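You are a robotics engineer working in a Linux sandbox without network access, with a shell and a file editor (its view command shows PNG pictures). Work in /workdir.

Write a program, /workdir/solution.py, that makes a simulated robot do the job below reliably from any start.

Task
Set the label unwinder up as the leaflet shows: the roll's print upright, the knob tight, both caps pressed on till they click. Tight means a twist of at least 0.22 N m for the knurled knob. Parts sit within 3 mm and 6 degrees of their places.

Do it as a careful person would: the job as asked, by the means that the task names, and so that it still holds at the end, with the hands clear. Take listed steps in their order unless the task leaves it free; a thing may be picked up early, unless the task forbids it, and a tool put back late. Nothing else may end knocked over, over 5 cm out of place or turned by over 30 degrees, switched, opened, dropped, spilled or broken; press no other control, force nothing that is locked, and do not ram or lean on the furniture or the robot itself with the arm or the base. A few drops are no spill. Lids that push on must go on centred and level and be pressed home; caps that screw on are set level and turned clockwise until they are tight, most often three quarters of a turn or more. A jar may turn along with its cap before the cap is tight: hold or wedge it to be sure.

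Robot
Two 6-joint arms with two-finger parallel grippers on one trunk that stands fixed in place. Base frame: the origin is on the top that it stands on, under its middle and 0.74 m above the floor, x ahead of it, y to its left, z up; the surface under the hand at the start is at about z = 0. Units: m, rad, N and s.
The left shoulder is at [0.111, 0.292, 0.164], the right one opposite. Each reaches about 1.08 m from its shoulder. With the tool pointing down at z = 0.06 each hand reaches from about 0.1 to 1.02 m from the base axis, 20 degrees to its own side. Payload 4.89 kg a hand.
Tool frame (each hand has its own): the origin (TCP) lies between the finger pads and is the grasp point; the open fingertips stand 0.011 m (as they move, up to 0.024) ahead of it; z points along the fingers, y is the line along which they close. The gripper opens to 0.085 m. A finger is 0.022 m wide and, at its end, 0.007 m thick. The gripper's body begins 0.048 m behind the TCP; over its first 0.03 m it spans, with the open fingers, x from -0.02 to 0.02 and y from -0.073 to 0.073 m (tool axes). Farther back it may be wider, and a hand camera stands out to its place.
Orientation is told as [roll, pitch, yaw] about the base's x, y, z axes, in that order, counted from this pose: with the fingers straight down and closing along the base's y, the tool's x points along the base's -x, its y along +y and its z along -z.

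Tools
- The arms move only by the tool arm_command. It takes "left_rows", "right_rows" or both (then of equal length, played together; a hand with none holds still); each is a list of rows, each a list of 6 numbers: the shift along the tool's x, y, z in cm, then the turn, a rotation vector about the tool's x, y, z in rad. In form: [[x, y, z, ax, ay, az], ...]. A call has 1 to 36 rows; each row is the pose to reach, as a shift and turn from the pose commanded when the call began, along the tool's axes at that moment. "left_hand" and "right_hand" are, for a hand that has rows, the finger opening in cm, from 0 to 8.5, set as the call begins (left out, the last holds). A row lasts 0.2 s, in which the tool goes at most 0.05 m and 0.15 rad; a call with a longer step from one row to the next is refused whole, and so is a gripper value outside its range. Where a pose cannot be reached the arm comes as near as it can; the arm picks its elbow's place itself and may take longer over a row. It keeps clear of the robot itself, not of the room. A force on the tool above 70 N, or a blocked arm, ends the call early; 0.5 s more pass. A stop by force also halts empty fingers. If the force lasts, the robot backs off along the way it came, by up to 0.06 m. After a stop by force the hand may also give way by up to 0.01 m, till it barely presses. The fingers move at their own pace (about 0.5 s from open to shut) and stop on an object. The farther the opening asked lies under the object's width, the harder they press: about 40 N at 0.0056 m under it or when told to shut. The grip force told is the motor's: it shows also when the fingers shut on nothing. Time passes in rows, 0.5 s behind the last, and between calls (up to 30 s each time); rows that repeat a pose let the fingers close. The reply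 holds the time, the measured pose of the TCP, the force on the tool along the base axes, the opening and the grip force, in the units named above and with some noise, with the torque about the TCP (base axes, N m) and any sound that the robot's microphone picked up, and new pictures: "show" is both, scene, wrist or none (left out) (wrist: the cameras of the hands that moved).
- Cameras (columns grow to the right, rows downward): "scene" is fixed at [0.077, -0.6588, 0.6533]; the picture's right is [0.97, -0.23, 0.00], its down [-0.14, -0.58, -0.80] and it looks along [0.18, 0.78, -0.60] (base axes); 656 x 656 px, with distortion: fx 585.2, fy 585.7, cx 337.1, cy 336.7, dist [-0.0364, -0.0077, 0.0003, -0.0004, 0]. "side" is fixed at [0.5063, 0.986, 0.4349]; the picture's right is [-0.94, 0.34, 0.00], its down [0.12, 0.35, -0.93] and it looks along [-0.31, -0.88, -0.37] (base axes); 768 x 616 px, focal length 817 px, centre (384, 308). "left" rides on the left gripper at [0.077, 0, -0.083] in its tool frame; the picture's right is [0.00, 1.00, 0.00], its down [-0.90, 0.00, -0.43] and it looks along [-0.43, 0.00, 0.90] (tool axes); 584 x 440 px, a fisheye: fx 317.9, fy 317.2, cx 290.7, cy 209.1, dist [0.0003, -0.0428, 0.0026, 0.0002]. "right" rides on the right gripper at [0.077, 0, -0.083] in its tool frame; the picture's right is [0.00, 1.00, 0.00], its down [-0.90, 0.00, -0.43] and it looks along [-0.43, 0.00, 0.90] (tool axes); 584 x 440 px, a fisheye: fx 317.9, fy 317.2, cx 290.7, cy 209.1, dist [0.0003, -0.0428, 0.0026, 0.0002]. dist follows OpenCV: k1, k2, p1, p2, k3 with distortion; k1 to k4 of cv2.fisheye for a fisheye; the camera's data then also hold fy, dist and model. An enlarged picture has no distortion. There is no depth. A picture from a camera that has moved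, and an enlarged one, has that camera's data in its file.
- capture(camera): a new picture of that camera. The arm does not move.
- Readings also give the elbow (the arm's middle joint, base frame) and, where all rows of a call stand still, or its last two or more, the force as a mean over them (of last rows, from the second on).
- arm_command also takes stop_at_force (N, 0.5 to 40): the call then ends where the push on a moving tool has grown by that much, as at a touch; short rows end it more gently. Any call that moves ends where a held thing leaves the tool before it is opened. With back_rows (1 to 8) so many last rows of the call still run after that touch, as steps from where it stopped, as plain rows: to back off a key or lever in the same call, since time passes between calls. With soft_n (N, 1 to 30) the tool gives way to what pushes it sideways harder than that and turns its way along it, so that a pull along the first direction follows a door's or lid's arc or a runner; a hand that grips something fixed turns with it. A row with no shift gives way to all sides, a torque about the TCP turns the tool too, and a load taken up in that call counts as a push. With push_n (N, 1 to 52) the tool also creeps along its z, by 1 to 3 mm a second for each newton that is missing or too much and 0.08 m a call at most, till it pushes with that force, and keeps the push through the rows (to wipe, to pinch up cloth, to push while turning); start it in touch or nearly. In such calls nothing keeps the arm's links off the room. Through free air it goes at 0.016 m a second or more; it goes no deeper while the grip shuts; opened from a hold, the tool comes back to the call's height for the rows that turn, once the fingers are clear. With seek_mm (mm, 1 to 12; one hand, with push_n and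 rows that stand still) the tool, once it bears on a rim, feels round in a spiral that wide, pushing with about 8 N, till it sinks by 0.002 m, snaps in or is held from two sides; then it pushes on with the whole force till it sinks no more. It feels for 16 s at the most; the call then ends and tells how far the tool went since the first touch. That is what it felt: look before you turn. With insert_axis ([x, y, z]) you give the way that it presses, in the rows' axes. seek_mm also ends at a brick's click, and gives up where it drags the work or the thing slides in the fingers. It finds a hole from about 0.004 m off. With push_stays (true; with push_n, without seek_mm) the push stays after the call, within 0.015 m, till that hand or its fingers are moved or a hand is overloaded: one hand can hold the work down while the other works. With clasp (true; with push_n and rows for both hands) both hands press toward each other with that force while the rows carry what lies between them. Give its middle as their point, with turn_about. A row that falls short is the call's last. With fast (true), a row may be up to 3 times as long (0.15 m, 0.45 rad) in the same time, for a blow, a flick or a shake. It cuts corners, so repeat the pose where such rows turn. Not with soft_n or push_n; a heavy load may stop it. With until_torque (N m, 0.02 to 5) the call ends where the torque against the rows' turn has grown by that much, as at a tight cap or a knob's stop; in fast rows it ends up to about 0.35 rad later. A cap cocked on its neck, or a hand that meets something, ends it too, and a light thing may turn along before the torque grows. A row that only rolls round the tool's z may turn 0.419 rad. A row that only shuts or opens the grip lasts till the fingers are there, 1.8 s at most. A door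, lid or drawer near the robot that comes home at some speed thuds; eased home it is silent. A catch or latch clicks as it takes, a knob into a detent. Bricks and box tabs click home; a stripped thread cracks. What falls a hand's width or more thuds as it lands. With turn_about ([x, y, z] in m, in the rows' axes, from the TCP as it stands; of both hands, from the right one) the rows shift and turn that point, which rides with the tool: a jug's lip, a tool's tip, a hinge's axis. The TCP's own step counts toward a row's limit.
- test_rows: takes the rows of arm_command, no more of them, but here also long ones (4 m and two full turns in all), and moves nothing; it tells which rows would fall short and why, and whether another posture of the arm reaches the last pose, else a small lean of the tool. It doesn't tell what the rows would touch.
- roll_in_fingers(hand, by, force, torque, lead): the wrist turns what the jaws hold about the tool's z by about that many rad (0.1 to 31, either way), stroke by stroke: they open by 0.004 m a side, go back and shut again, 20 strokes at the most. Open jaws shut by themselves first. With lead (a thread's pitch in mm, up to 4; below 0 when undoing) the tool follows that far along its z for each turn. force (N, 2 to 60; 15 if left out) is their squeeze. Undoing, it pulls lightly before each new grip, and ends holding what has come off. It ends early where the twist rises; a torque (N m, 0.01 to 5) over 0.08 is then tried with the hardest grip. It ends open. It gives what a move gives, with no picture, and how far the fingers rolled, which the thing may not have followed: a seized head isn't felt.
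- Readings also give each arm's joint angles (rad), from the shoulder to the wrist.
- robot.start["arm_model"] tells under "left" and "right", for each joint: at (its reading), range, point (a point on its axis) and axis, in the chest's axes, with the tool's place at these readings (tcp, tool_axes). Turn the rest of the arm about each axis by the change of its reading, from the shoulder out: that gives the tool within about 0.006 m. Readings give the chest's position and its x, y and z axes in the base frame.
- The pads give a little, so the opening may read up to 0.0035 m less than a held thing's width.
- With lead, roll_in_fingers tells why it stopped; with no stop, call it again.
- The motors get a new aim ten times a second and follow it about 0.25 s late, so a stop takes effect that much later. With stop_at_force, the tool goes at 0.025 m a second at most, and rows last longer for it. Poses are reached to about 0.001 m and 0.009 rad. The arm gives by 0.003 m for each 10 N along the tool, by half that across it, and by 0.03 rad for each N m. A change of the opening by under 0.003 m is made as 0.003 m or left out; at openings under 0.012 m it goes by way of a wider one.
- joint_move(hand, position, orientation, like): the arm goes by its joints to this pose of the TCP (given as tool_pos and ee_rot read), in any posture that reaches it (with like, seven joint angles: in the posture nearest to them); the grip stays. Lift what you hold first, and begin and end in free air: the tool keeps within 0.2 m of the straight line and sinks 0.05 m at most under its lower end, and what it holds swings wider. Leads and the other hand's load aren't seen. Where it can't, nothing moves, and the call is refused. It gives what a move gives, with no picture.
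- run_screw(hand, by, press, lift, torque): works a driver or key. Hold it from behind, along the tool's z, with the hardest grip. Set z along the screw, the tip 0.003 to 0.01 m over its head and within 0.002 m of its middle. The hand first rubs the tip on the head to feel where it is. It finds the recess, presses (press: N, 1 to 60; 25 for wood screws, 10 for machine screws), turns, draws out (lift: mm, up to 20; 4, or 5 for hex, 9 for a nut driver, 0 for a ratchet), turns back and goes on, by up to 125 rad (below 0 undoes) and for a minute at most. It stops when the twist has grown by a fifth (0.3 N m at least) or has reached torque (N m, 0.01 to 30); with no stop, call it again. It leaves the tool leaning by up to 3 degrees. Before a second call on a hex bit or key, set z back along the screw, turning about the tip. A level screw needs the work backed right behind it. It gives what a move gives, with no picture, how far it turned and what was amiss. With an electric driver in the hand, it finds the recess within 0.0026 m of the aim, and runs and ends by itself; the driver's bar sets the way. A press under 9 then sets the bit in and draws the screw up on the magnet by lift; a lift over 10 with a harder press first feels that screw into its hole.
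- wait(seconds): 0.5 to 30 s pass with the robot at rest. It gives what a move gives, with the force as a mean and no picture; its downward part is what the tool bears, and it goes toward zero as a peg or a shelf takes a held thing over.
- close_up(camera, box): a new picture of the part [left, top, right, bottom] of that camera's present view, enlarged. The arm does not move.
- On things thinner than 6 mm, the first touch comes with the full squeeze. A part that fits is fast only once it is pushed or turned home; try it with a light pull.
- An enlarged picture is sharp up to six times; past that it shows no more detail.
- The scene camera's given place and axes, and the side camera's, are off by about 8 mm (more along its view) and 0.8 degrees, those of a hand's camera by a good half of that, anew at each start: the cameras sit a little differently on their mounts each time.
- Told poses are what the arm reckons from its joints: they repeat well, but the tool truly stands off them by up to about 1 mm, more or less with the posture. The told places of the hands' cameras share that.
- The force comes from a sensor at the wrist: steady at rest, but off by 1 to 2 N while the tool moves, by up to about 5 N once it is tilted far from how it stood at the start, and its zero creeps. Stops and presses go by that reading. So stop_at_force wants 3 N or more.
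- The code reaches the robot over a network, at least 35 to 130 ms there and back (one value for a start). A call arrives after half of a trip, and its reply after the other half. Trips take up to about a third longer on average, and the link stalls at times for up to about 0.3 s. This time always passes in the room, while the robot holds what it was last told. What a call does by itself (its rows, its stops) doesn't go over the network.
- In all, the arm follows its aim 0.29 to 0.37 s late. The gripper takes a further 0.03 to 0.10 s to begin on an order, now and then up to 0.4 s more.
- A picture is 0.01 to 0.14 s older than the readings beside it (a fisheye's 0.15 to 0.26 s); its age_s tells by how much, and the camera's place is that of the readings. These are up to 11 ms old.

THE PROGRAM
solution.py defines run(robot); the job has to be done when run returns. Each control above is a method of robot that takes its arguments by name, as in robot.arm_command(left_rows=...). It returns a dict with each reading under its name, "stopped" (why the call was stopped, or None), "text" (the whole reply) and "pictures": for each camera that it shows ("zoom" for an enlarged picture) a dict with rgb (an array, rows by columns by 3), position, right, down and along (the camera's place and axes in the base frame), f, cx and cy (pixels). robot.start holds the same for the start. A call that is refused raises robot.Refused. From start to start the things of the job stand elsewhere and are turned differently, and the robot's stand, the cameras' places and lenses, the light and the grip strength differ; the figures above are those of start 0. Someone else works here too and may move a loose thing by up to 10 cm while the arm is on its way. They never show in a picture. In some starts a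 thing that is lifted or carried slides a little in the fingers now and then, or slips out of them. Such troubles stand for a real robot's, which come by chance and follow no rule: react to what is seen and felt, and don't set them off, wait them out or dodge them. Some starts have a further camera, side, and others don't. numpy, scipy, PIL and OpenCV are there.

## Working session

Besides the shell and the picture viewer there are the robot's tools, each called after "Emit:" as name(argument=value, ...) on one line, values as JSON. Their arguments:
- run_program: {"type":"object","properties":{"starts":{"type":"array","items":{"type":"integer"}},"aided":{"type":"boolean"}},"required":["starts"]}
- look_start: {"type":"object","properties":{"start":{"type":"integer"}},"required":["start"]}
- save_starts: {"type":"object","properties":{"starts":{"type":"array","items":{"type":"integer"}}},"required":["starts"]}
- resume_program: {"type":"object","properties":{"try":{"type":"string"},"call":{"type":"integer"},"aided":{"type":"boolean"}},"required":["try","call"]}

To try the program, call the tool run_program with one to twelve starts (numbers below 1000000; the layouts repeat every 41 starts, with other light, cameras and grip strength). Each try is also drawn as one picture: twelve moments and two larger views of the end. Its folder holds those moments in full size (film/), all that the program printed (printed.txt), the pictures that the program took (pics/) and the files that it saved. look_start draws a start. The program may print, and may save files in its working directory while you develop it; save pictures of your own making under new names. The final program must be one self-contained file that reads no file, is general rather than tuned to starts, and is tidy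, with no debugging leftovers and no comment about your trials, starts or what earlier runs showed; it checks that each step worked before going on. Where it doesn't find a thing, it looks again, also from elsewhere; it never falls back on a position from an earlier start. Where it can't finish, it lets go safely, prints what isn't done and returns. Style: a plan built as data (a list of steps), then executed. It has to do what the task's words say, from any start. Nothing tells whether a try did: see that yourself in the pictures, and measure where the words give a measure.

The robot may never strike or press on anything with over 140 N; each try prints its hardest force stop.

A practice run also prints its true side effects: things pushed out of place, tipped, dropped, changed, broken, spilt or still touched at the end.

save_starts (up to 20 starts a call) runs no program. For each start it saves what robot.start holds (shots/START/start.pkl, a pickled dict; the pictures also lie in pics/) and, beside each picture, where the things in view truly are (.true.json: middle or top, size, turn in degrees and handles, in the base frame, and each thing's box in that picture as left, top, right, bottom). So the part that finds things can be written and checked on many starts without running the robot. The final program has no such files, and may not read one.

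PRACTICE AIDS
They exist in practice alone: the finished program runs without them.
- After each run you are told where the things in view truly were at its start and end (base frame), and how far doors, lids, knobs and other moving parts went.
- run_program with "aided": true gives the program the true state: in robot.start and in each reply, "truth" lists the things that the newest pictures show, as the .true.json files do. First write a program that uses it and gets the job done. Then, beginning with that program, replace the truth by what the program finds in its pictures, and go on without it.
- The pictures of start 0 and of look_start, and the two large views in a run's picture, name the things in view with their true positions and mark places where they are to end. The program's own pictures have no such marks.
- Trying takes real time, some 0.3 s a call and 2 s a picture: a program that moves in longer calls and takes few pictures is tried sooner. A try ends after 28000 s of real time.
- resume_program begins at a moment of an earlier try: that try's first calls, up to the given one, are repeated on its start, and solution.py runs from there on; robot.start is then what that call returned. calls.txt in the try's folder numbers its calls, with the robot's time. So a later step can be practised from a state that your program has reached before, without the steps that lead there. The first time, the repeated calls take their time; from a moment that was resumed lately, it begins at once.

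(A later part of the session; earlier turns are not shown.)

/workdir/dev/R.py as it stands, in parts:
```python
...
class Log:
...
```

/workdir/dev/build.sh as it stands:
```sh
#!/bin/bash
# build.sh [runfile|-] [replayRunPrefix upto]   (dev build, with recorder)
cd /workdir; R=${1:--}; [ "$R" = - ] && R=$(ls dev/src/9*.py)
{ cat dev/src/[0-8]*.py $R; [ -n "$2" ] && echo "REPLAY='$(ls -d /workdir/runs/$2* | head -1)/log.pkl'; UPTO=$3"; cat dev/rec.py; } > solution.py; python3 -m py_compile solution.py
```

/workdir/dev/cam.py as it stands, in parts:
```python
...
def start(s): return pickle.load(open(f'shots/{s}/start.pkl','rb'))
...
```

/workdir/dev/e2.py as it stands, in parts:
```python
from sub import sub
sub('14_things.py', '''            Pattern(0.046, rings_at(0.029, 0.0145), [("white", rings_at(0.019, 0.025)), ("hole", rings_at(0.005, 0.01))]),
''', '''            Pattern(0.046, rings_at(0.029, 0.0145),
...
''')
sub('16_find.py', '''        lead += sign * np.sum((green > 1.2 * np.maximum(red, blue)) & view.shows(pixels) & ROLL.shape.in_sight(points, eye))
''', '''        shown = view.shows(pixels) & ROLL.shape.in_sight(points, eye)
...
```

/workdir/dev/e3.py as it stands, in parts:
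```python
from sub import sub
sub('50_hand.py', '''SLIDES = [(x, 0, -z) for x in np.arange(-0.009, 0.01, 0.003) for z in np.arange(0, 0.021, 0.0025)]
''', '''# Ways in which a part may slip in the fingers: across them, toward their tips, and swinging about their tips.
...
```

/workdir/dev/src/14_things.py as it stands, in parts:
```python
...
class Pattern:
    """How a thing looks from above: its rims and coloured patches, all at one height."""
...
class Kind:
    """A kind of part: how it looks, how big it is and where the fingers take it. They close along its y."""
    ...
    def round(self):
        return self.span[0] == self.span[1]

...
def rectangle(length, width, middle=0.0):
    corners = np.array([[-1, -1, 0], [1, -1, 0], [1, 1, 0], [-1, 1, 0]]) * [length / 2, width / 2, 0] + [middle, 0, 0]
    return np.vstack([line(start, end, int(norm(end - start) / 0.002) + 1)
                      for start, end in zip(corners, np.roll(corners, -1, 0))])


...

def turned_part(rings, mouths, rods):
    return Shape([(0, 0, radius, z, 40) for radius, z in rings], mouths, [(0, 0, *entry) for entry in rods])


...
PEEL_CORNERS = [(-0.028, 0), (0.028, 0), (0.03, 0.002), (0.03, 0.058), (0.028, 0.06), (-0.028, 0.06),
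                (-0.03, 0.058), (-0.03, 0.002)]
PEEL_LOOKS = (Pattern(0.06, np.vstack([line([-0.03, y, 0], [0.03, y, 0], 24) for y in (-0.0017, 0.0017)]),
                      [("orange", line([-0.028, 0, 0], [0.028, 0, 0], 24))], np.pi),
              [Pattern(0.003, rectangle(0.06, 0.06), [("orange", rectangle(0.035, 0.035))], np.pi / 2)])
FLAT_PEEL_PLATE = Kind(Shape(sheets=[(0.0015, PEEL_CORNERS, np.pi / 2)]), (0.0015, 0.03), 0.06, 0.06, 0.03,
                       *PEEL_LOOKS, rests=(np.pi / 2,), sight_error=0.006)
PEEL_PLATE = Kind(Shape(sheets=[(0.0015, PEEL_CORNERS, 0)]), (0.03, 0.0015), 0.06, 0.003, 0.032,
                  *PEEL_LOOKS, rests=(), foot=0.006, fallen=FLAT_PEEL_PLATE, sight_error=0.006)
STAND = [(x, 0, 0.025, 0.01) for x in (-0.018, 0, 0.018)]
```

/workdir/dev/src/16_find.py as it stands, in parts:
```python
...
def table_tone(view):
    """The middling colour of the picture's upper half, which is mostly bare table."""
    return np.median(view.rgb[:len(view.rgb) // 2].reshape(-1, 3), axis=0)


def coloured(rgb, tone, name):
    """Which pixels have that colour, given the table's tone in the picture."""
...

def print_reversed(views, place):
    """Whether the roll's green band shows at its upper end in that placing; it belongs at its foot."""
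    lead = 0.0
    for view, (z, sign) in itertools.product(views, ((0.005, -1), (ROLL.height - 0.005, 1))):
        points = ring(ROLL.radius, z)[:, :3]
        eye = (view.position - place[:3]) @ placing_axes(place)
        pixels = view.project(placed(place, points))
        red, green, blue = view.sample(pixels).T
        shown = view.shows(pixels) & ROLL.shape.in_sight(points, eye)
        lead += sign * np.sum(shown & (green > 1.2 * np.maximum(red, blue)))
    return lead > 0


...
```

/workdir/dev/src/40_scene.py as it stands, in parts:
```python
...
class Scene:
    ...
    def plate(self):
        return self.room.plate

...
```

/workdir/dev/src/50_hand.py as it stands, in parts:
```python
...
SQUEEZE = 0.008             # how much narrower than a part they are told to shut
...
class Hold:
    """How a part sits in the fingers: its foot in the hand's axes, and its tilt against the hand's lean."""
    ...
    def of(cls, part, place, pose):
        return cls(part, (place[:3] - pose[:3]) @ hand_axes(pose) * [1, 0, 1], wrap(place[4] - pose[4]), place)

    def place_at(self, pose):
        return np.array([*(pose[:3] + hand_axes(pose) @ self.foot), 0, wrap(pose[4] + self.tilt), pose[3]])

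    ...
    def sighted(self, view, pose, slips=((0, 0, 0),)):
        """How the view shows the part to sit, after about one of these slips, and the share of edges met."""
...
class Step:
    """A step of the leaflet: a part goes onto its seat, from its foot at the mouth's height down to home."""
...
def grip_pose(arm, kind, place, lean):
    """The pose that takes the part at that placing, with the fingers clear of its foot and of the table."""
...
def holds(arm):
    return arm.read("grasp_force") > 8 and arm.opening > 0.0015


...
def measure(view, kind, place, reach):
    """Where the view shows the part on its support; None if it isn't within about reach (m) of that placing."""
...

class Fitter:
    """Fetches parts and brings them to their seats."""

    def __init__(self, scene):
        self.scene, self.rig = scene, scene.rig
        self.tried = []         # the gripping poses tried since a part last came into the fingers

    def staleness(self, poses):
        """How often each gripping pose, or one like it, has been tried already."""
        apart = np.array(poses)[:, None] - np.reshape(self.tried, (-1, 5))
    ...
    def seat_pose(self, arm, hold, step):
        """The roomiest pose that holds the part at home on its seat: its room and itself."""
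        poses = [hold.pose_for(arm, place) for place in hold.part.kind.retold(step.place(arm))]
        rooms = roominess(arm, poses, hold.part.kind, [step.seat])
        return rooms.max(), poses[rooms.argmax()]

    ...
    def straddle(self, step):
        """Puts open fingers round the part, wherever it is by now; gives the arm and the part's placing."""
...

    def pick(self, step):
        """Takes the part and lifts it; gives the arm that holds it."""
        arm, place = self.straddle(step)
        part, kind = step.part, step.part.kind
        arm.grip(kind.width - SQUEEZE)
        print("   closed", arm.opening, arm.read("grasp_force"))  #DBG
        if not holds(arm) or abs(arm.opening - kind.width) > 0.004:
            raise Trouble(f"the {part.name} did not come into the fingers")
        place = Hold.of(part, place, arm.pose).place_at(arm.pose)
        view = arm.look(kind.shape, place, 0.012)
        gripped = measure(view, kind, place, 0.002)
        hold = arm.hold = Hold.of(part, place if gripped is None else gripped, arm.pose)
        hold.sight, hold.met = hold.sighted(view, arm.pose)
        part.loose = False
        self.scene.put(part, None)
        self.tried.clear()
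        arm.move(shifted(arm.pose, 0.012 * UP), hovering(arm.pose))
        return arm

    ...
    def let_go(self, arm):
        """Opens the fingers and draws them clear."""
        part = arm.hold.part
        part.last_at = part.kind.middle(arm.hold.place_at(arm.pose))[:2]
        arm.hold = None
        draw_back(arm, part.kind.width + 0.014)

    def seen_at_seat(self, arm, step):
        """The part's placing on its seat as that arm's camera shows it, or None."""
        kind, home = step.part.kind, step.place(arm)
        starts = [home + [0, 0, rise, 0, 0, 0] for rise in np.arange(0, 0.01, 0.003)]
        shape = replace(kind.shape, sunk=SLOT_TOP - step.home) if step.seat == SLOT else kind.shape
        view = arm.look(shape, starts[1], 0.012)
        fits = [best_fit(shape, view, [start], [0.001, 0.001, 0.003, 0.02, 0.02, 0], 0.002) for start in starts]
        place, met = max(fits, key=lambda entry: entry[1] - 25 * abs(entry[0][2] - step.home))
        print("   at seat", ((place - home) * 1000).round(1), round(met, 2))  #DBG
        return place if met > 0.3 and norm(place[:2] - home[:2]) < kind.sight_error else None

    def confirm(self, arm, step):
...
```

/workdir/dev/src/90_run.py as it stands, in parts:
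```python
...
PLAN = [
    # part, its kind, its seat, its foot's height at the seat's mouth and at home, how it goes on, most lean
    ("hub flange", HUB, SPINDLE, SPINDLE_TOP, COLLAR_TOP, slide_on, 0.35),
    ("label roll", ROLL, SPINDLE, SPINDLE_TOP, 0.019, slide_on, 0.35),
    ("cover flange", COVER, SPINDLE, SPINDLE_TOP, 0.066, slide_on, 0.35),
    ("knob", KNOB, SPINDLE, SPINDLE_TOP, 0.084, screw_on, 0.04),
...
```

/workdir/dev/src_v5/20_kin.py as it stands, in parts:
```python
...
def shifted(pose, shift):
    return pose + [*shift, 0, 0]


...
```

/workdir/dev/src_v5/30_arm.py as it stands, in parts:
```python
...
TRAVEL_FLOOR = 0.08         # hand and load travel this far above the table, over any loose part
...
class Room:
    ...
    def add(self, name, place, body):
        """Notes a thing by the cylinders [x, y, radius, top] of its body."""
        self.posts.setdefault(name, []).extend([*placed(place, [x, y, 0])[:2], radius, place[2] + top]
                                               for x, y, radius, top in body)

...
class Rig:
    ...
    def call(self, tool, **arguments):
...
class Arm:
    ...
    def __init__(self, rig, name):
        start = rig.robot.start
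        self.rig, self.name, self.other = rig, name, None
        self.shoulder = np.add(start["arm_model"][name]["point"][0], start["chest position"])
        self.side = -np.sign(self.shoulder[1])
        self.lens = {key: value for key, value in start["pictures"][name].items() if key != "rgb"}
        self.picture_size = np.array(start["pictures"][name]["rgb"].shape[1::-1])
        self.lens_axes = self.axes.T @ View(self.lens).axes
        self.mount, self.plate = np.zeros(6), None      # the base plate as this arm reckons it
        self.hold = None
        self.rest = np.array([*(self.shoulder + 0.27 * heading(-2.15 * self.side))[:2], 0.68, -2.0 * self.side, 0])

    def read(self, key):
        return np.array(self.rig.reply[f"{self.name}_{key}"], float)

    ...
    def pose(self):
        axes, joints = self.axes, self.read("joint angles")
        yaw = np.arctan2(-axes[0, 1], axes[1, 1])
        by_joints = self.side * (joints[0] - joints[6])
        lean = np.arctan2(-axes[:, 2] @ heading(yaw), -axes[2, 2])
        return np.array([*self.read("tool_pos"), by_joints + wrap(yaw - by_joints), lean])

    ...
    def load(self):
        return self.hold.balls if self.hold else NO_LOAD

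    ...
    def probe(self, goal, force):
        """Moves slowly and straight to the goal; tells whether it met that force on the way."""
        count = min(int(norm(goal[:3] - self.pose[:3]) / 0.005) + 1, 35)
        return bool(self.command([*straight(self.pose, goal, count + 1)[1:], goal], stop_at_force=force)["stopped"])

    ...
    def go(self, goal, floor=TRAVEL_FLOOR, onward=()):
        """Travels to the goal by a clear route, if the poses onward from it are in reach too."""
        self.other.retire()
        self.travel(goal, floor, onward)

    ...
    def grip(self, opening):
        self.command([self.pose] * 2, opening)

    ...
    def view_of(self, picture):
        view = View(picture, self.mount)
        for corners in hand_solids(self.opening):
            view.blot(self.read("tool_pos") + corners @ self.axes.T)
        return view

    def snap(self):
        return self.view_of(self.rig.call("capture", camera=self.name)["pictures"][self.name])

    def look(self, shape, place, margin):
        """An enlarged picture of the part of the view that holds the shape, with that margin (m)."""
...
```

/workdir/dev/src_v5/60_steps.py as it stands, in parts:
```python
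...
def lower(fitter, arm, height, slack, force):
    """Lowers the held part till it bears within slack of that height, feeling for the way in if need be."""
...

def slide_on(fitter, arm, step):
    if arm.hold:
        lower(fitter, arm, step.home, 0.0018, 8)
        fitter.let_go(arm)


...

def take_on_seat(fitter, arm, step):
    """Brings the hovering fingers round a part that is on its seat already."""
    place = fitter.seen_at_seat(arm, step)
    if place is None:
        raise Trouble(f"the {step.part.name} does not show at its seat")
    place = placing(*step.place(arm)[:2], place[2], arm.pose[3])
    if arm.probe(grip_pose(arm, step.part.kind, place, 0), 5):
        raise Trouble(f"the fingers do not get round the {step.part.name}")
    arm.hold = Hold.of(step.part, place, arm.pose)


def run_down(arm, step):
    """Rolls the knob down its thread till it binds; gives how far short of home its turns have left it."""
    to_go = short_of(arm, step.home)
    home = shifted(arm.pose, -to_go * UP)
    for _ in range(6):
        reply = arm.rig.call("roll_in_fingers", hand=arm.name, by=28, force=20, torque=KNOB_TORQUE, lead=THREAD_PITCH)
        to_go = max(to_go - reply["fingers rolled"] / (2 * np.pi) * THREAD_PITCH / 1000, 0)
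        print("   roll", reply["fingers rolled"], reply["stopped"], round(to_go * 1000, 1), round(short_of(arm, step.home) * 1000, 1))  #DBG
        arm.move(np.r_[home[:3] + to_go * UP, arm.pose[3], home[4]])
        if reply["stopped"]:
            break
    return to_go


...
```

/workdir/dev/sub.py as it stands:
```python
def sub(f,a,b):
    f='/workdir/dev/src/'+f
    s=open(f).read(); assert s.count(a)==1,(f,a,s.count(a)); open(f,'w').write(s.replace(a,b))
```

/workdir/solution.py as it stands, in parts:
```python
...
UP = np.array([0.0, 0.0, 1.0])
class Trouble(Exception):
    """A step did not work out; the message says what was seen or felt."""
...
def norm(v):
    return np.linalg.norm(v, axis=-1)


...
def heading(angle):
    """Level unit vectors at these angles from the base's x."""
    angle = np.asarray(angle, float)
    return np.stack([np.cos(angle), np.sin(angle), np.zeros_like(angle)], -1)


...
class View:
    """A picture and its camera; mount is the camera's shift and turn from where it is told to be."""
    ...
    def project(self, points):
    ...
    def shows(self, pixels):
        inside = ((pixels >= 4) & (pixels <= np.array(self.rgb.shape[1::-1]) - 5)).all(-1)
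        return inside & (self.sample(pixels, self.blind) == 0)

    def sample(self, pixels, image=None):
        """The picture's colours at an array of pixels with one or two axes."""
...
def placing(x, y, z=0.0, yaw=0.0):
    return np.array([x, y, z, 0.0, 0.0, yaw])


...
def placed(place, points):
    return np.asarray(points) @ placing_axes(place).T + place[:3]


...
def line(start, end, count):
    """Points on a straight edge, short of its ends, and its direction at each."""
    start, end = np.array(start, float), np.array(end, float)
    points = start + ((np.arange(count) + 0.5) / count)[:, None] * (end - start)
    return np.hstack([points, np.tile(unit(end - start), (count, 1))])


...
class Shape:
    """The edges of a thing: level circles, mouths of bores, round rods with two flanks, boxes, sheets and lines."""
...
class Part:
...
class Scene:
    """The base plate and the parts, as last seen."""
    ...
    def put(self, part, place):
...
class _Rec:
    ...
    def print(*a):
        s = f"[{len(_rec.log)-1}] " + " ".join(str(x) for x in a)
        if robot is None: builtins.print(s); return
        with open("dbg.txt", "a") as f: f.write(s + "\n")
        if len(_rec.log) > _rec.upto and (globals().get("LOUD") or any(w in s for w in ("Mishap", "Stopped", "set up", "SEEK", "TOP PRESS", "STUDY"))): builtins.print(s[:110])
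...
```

View /workdir/dev/o.png

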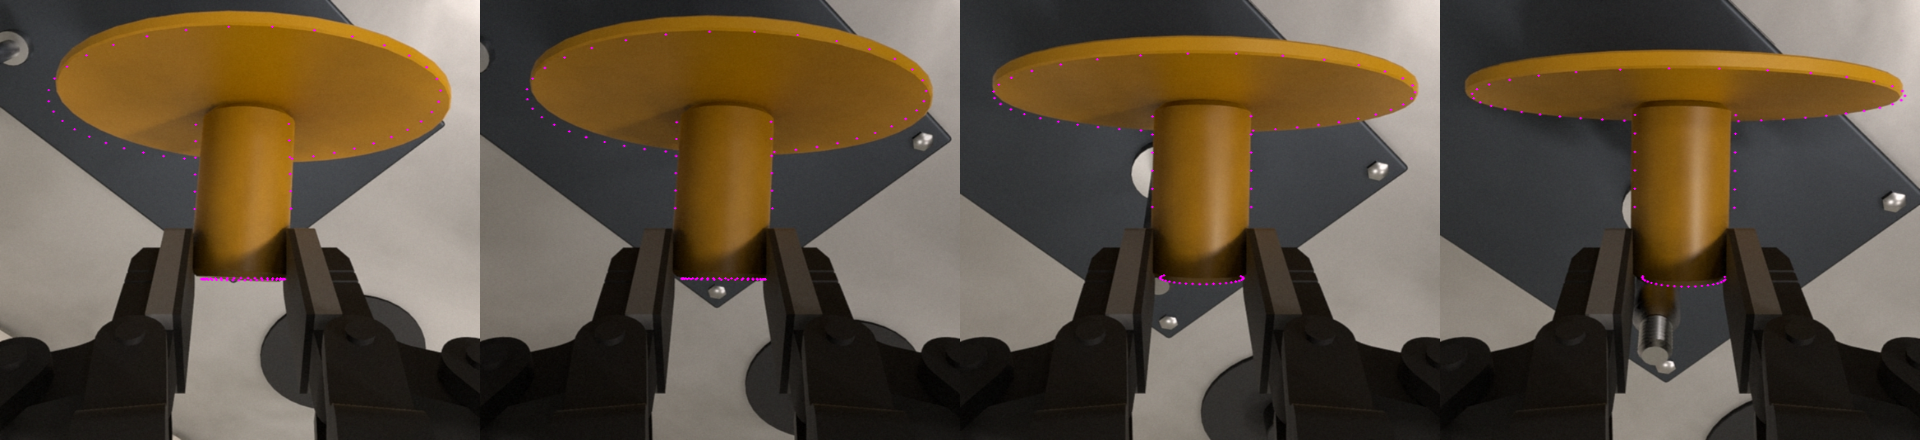

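```bash
cd /workdir/dev; cat > e4.py <<'EOF'
from sub import sub
sub('14_things.py', '''PEEL_LOOKS = (Pattern(0.06, np.vstack([line([-0.03, y, 0], [0.03, y, 0], 24) for y in (-0.0017, 0.0017)]),
                      [("orange", line([-0.028, 0, 0], [0.028, 0, 0], 24))], np.pi),
              [Pattern(0.003, rectangle(0.06, 0.06), [("orange", rectangle(0.035, 0.035))], np.pi / 2)])
FLAT_PEEL_PLATE = Kind(Shape(sheets=[(0.0015, PEEL_CORNERS, np.pi / 2)]), (0.0015, 0.03), 0.06, 0.06, 0.03,
                       *PEEL_LOOKS, rests=(np.pi / 2,), sight_error=0.006)
PEEL_PLATE = Kind(Shape(sheets=[(0.0015, PEEL_CORNERS, 0)]), (0.03, 0.0015), 0.06, 0.003, 0.032,
                  *PEEL_LOOKS, rests=(), foot=0.006, fallen=FLAT_PEEL_PLATE, sight_error=0.006)
''', '''PEEL_FACE = Pattern(0.003, rectangle(0.06, 0.06), [("orange", rectangle(0.035, 0.035))], np.pi / 2)
FLAT_PEEL_PLATE = Kind(Shape(sheets=[(0.0015, PEEL_CORNERS, np.pi / 2)]), (0.0015, 0.03), 0.06, 0.06, 0.03,
                       peel_edge(np.pi / 2), [PEEL_FACE], rests=(np.pi / 2,), sight_error=0.006)
PEEL_PLATE = Kind(Shape(sheets=[(0.0015, PEEL_CORNERS, 0)]), (0.03, 0.0015), 0.06, 0.003, 0.032,
                  peel_edge(0), [PEEL_FACE], rests=(), foot=0.006, fallen=FLAT_PEEL_PLATE, sight_error=0.006)
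''')
sub('14_things.py', '''def turned_part(rings, mouths, rods):
''', '''def peel_edge(yaw):
    along, across = heading(yaw), 0.0017 * heading(yaw + np.pi / 2)
    rims = np.vstack([line(side - 0.03 * along, side + 0.03 * along, 24) for side in (-across, across)])
    return Pattern(0.06, rims, [("orange", line(-0.028 * along, 0.028 * along, 24))], np.pi)


def turned_part(rings, mouths, rods):
''')
sub('16_find.py', '''def print_reversed(views, place):
''', '''def shows_colour(view, tone, pattern, place):
    """Whether the view shows a standing part's colour on its top, at that placing."""
    colour, points = pattern.patches[0]
    pixels = view.project(placed(place, points[:, :3] + pattern.level * UP))
    shown = view.shows(pixels)
    return np.sum(shown & coloured(view.sample(pixels[None]), tone, colour)[0]) > shown.sum() / 2


def print_reversed(views, place):
''')
sub('30_arm.py', '''        self.hold = None
        self.rest =''', '''        self.tones = [table_tone(View(start["pictures"][name]))]
        self.hold = None
        self.rest =''')
sub('30_arm.py', '''        return self.view_of(self.rig.call("capture", camera=self.name)["pictures"][self.name])
''', '''        view = self.view_of(self.rig.call("capture", camera=self.name)["pictures"][self.name])
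        self.tones.append(table_tone(view))
        return view
''')
sub('50_hand.py', '''        return place if met > 0.3 and norm(place[:2] - home[:2]) < kind.sight_error else None
''', '''        there = met > 0.3 and shows_colour(view, np.median(arm.tones, axis=0), kind.standing, place)
        return place if there and norm(place[:2] - home[:2]) < kind.sight_error else None
''')
sub('50_hand.py', '''    def pick(self, step):
        """Takes the part and lifts it; gives the arm that holds it."""
        arm, place = self.straddle(step)
        part, kind = step.part, step.part.kind
        arm.grip(kind.width - SQUEEZE)
        print("   closed", arm.opening, arm.read("grasp_force"))  #DBG
        if not holds(arm) or abs(arm.opening - kind.width) > 0.004:
            raise Trouble(f"the {part.name} did not come into the fingers")
        place = Hold.of(part, place, arm.pose).place_at(arm.pose)
        view = arm.look(kind.shape, place, 0.012)
        gripped = measure(view, kind, place, 0.002)
        hold = arm.hold = Hold.of(part, place if gripped is None else gripped, arm.pose)
        hold.sight, hold.met = hold.sighted(view, arm.pose)
        part.loose = False
        self.scene.put(part, None)
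        self.tried.clear()
''', '''    def pick(self, step):
        """Takes the part and lifts it; gives the arm that holds it."""
        arm, place = self.straddle(step)
        seize(arm, step.part, place)
        step.part.loose = False
        self.scene.put(step.part, None)
        self.tried.clear()
''')
sub('50_hand.py', '''class Fitter:
''', '''def seize(arm, part, place):
    """Shuts the fingers on the part at that placing, and notes how it sits in them."""
    kind = part.kind
    arm.grip(kind.width - SQUEEZE)
    print("   closed", arm.opening, arm.read("grasp_force"))  #DBG
    if not holds(arm) or abs(arm.opening - kind.width) > 0.004:
        raise Trouble(f"the {part.name} did not come into the fingers")
    place = Hold.of(part, place, arm.pose).place_at(arm.pose)
    view = arm.look(kind.shape, place, 0.012)
    gripped = measure(view, kind, place, 0.002)
    hold = arm.hold = Hold.of(part, place if gripped is None else gripped, arm.pose)
    hold.sight, hold.met = hold.sighted(view, arm.pose)


class Fitter:
''')
old=open('src/60_steps.py').read()
a=old.index('def take_on_seat'); b=old.index('def run_down')
sub('60_steps.py', old[a:b], '')
sub('60_steps.py', '''def slide_on(fitter, arm, step):
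    if arm.hold:
        lower(fitter, arm, step.home, 0.0018, 8)
        fitter.let_go(arm)
''', '''def take_on_seat(fitter, arm, step):
    """Takes a part that is on its seat already with the hovering fingers."""
    kind, place = step.part.kind, fitter.seen_at_seat(arm, step)
    if place is None:
        raise Trouble(f"the {step.part.name} does not show at its seat")
    height = step.home if abs(place[2] - step.home) < kind.sight_error else place[2]
    place = placing(*step.place(arm)[:2], height, arm.pose[3])
    if arm.probe(grip_pose(arm, kind, place, 0), 5):
        raise Trouble(f"the fingers do not get round the {step.part.name}")
    seize(arm, step.part, place)


def slide_on(fitter, arm, step):
    """Slides a part onto its seat till it is felt to be home."""
    if not arm.hold:
        take_on_seat(fitter, arm, step)
    lower(fitter, arm, step.home, 0.0018, 8)
    fitter.let_go(arm)
''')
EOF
python3 e4.py; ./final.sh; python3 lint.py; awk 'length>120{print FILENAME": "FNR": "length": "$0}' ../solution.py; cat fault_tail.py; echo ------; cat near_tail.py; echo -----; cat drop_tail.py
cat > p1.py <<'EOF'
from R import *
exec(open('/workdir/dev/src/90_run.py').read())
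d='/workdir/runs/032_start40/pics/350_zoom'
pic=json.load(open(d+'.json')); pic['rgb']=cv2.imread(d+'.png')[...,::-1]
G=Log('033_start40'); A=G.rig.right; v=View(pic,A.mount)
A.look=lambda *a:v
st=Step(Part('peel',PEEL_PLATE),*PLAN[-1][2:])
F=Fitter(Scene(G.rig,[])); print(F.seen_at_seat(A,st))
EOF
python3 p1.py
```

```text
# ---- dev only: stage faults
_faults = {"knob": 0}
_run_down, _lower = run_down, lower
def run_down(arm, step):
    _faults["knob"] += 1
    if _faults["knob"] == 1:
        arm.rig.call("roll_in_fingers", hand=arm.name, by=10, force=20, torque=KNOB_TORQUE, lead=THREAD_PITCH)
        raise Trouble("staged: stop half way")
    left = _run_down(arm, step)
    return 0.005 if _faults["knob"] == 2 else left
def lower(fitter, arm, height, slack, force):
    name = arm.hold.part.name
    if name == "white roller's cap":
        return _lower(fitter, arm, height, 0.008, 3)
    if name == "peel plate":
        raise Trouble("staged: peel plate does not go on")
    if name == "white roller" and "roller" not in _faults:
        _faults["roller"] = 1
        arm.probe(shifted(arm.pose, -0.03 * UP), 5)
        raise Trouble("staged: half way down")
    return _lower(fitter, arm, height, slack, force)
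ATTEMPTS = 4
------

# ---- dev only: stage drops near the seat
DROP = {"hub flange", "label roll", "cover flange", "knob"}
_present = Fitter.present
_dropped = set()
def _drop_present(self, arm, step):
    name = step.part.name
    if name in DROP and name not in _dropped:
        _dropped.add(name)
        rng = np.random.default_rng(int(abs(self.scene.plate[1]) * 1e6) + len(_dropped))
        _, home = self.seat_pose(arm, arm.hold, step)
        way = unit(np.r_[(arm.pose - home)[:2], 0]) * rng.uniform(0.012, 0.05)
        arm.go(shifted(home, way + (0.105 - step.home) * UP))
        arm.grip(step.part.kind.width + 0.02)
        reply = arm.rig.call("wait", seconds=1.5)
        print("SEEK fell", round(norm(way), 3), [(t["centre"], t["tilt"]) for t in reply["truth"] if name[:3] in t["name"] or name in t["name"]])
        raise Trouble(f"staged drop of {name}")
    _present(self, arm, step)
Fitter.present = _drop_present
del PLAN[4:]
-----

# ---- dev only: stage drops
DROP = {"label roll", "knob", "white roller", "blue roller", "white roller's cap", "blue roller's cap", "peel plate"}
_present = Fitter.present
_dropped = set()
def _drop_present(self, arm, step):
    name = step.part.name
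    if name in DROP and name not in _dropped:
        _dropped.add(name)
        rng = np.random.default_rng(int(abs(self.scene.plate[1]) * 1e6) + len(_dropped))
        spots = self.free_spots(HUB, arm.pose[:3])[:25]
        for _ in range(40):
            spot = spots[rng.integers(len(spots))]
            lean = rng.choice([-0.7, 0.87, 1.2, 1.2]) if name != "label roll" else 1.2
            pose = arm.pose_at(spot + [0, 0, rng.uniform(0.09, 0.11) if name != "label roll" else 0.085], rng.uniform(-3, 3), lean)
            if arm.clearance(pose, arm.opening, arm.load, alone=True)[0] < 0.01: continue
            try: arm.go(pose, floor=0.0)
            except NoWay: continue
            arm.grip(step.part.kind.width + 0.02)
            arm.rig.call("wait", seconds=1.5)
            raise Trouble(f"staged drop of {name}")
    _present(self, arm, step)
Fitter.present = _drop_present
   at seat [-1.  -0.3  2.1 -1.6  7.4  0. ] 0.55
None
```

```bash
cd /workdir/dev; cat > seat_tail.py <<'EOF'

# ---- dev only: let each part fall onto its seat
_lower, _dropped = lower, set()
def lower(fitter, arm, height, slack, force):
    name = arm.hold.part.name
    if name not in _dropped:
        _dropped.add(name)
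        arm.probe(shifted(arm.pose, -0.012 * UP), 3)
        arm.grip(arm.hold.part.kind.width + 0.02)
        raise Trouble(f"staged: {name} let go at the mouth")
    return _lower(fitter, arm, height, slack, force)
EOF
cat > peel_tail.py <<'EOF'

# ---- dev only: drop the peel plate on its way
_present, _n = Fitter.present, [0]
def _drop_present(self, arm, step):
    if _n[0] < 3:
        _n[0] += 1
        rng = np.random.default_rng(int(abs(self.scene.plate[1]) * 1e6) + _n[0])
        _, home = self.seat_pose(arm, arm.hold, step)
        goal = shifted(home, (TRAVEL_FLOOR + 0.005 - step.home) * UP)
        share = rng.uniform(0.05, 0.4) if _n[0] == 1 else rng.uniform(0.5, 1)
        arm.go(arm.pose + share * (goal - arm.pose))
        arm.grip(step.part.kind.width + 0.02)
        reply = arm.rig.call("wait", seconds=1.5)
        print("SEEK fell", round(share, 2), [(t["centre"], t["tilt"]) for t in reply["truth"] if "peel" in t["name"]])
        raise Trouble("staged drop")
    _present(self, arm, step)
Fitter.present = _drop_present
del PLAN[:8]
ATTEMPTS = 8
EOF
cat src/90_run.py seat_tail.py > exp_seat.py; cat src/90_run.py peel_tail.py > exp_peel.py; ./build.sh dev/exp_seat.py
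```

```text
(no output)
```

Emit:
run_program(starts=[364,136,137], aided=true)

```text
start 364: the program ran to its end; ended at 760 s after 396 calls; force stops 0; side effects: none; picture: runs/034_start364/film.png
truly, at the start (base frame, m): hub flange middle [0.1, 0.141, 0.025], turned 55.0 degrees; basil label roll middle [0.228, 0.33, 0.023], turned -45.0 degrees; cover flange middle [0.353, 0.232, 0.009], turned -18.0 degrees; guide roller middle [0.206, -0.24, 0.025], turned 69.0 degrees; guide roller middle [0.308, -0.221, 0.025], turned 142.0 degrees; peel plate middle [0.439, -0.18, 0.036], turned -94.0 degrees; knurled knob middle [0.374, 0.337, 0.009], turned -76.0 degrees; retaining cap middle [0.196, -0.17, 0.008], turned -29.0 degrees; retaining cap middle [0.189, -0.091, 0.008], turned -79.0 degrees; leaflet middle [0.574, 0.035, 0.133], turned -90.0 degrees; plate stand middle [0.439, -0.18, 0.008], turned -94.0 degrees
truly, at the end (base frame, m): hub flange middle [0.285, 0.07, 0.041], turned 60.0 degrees; basil label roll middle [0.286, 0.07, 0.042], turned -60.0 degrees; cover flange middle [0.285, 0.07, 0.075], turned -19.0 degrees; guide roller middle [0.325, -0.025, 0.041], turned 109.0 degrees; guide roller middle [0.25, -0.055, 0.041], turned -148.0 degrees; peel plate middle [0.285, -0.107, 0.04], turned 0.0 degrees; knurled knob middle [0.285, 0.07, 0.092], turned -159.0 degrees; retaining cap middle [0.325, -0.025, 0.075], turned 33.0 degrees; retaining cap middle [0.25, -0.055, 0.075], turned -124.0 degrees
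[89] Mishap: staged: hub flange let go at the mouth.
[120] Mishap: staged: label roll let go at the mouth.
[151] Mishap: staged: cover flange let go at the mouth.
[198]    STUDY knob 4 [0.324  0.2902 0.0077] [-0.0281 -0.0004  1.3222] 0.58
[214] Mishap: staged: knob let go at the mouth.
[252] Mishap: staged: white roller let go at the mouth.
[289] Mishap: staged: blue roller let go at the mouth.
[320] Mishap: staged: white roller's cap let go at the mouth.
[329]    TOP PRESS 0.0005690356388539236 [ 0.2 -0.3  3.4] ['snap']
[349] Mishap: staged: blue roller's cap let go at the mouth.
[358]    TOP PRESS 0.00036903563685207474 [1.4 0.3 3.1] ['snap']
[378] Mishap: staged: peel plate let go at the mouth.
[392] The label unwinder is set up.

start 136: the program ran to its end; ended at 1282 s after 640 calls; force stops 0; side effects: none; picture: runs/034_start136/film.png
truly, at the start (base frame, m): hub flange middle [0.323, 0.254, 0.025], turned -68.0 degrees; basil label roll middle [0.102, 0.261, 0.023], turned 100.0 degrees; cover flange middle [0.387, 0.416, 0.009], turned 101.0 degrees; guide roller middle [0.47, -0.145, 0.025], turned -169.0 degrees; guide roller middle [0.174, -0.04, 0.025], turned 171.0 degrees; peel plate middle [0.284, -0.242, 0.036], turned -76.0 degrees; knurled knob middle [0.279, 0.354, 0.009], turned 172.0 degrees; retaining cap middle [0.137, 0.141, 0.008], turned 99.0 degrees; retaining cap middle [0.409, -0.043, 0.008], turned -77.0 degrees; leaflet middle [0.545, 0.117, 0.133], turned -87.0 degrees
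truly, at the end (base frame, m): hub flange middle [0.285, 0.07, 0.041], turned -59.0 degrees; basil label roll middle [0.285, 0.069, 0.042], turned 83.0 degrees; cover flange middle [0.285, 0.07, 0.075], turned 83.0 degrees; guide roller middle [0.325, -0.025, 0.041], turned 69.0 degrees; guide roller middle [0.25, -0.056, 0.041], turned -120.0 degrees; peel plate middle [0.285, -0.107, 0.04], turned -180.0 degrees; knurled knob middle [0.285, 0.07, 0.092], turned 106.0 degrees; retaining cap middle [0.325, -0.025, 0.075], turned 99.0 degrees; retaining cap middle [0.25, -0.055, 0.075], turned -46.0 degrees
[89] Mishap: staged: hub flange let go at the mouth.
[136]    STUDY label roll 4 [0.0257 0.2466 0.0232] [-0.0021 -0.0024  0.5558] 0.92
[152] Mishap: staged: label roll let go at the mouth.
[177] Mishap: the right arm was stopped on its way: stopped in row 7 (right hand): the held thing left the too
[203]    STUDY cover flange 4 [0.3881 0.4152 0.0017] [-0.0074 -0.0029  0.2908] 0.7
[219] Mishap: staged: cover flange let go at the mouth.
[250] Mishap: staged: knob let go at the mouth.
[288] Mishap: staged: white roller let go at the mouth.
[319] Mishap: staged: blue roller let go at the mouth.
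[350] Mishap: staged: white roller's cap let go at the mouth.
[359]    TOP PRESS 0.0005690356368520666 [ 0.  -0.3  3.7] ['snap']
[379] Mishap: staged: blue roller's cap let go at the mouth.
[388]    TOP PRESS 0.00036903563799599304 [-0.7 -0.8  2.4] ['snap']
[404] Mishap: the right arm was stopped on its way: stopped in row 18 (right hand): the held thing left the to
[434]    STUDY peel plate 4 [ 0.2775 -0.144   0.0164] [0.37   1.4177 0.4019] 0.98
[465]    STUDY peel plate 4 [ 0.2775 -0.144   0.0165] [0.1439 1.9428 5.0592] 0.93
[496]    STUDY peel plate 4 [ 0.2774 -0.144   0.0163] [0.1442 1.9427 5.0588] 0.9
[527]    STUDY peel plate 4 [ 0.2774 -0.1439  0.0166] [0.1438 1.9461 5.0583] 0.9
[558]    STUDY peel plate 4 [ 0.2775 -0.144   0.0166] [0.3686 1.4171 0.4024] 0.87
[600]    STUDY peel plate 4 [ 0.3608 -0.2061  0.0019] [-0.0022  1.5685  5.4927] 0.88
[622] Mishap: staged: peel plate let go at the mouth.
[636] The label unwinder is set up.

start 137: the program ran to its end; ended at 664 s after 358 calls; force stops 0; side effects: none; picture: runs/034_start137/film.png
truly, at the start (base frame, m): hub flange middle [0.144, 0.031, 0.025], turned -67.0 degrees; basil label roll middle [0.111, 0.186, 0.023], turned 13.0 degrees; cover flange middle [0.352, 0.309, 0.009], turned 64.0 degrees; guide roller middle [0.186, -0.168, 0.025], turned -33.0 degrees; guide roller middle [0.336, -0.149, 0.025], turned -117.0 degrees; peel plate middle [0.446, -0.21, 0.036], turned -81.0 degrees; knurled knob middle [0.203, 0.152, 0.009], turned -103.0 degrees; retaining cap middle [0.4, -0.116, 0.008], turned 55.0 degrees; retaining cap middle [0.339, -0.22, 0.008], turned 176.0 degrees; plate stand middle [0.446, -0.21, 0.008], turned -81.0 degrees; leaflet middle [0.559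, 0.104, 0.133], turned -91.0 degrees; thick roller middle [0.31, -0.342, 0.03], turned -90.0 degrees; thumb nut middle [0.435, -0.415, 0.009], turned -90.0 degrees
truly, at the end (base frame, m): hub flange middle [0.335, 0.121, 0.041], turned 172.0 degrees; basil label roll middle [0.334, 0.121, 0.042], turned 2.0 degrees; cover flange middle [0.335, 0.12, 0.075], turned 62.0 degrees; guide roller middle [0.375, 0.025, 0.041], turned -108.0 degrees; guide roller middle [0.299, -0.005, 0.041], turned -75.0 degrees; peel plate middle [0.335, -0.057, 0.04], turned 0.0 degrees; knurled knob middle [0.335, 0.12, 0.092], turned -121.0 degrees; retaining cap middle [0.375, 0.025, 0.075], turned 27.0 degrees; retaining cap middle [0.3, -0.005, 0.075], turned -151.0 degrees
[88] Mishap: staged: hub flange let go at the mouth.
[119] Mishap: staged: label roll let go at the mouth.
[150] Mishap: staged: cover flange let go at the mouth.
[181] Mishap: staged: knob let go at the mouth.
[219] Mishap: staged: white roller let go at the mouth.
[250] Mishap: staged: blue roller let go at the mouth.
[281] Mishap: staged: white roller's cap let go at the mouth.
[290]    TOP PRESS 0.00016928586387535138 [0.4 0.5 2.4] ['snap']
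[310] Mishap: staged: blue roller's cap let go at the mouth.
[319]    TOP PRESS 0.00046928586387536 [0.  0.3 2.4] ['snap']
[340] Mishap: staged: peel plate let go at the mouth.
[354] The label unwinder is set up.
```

```bash
cd /workdir/dev; ./build.sh dev/exp_peel.py
```

```text
(no output)
```

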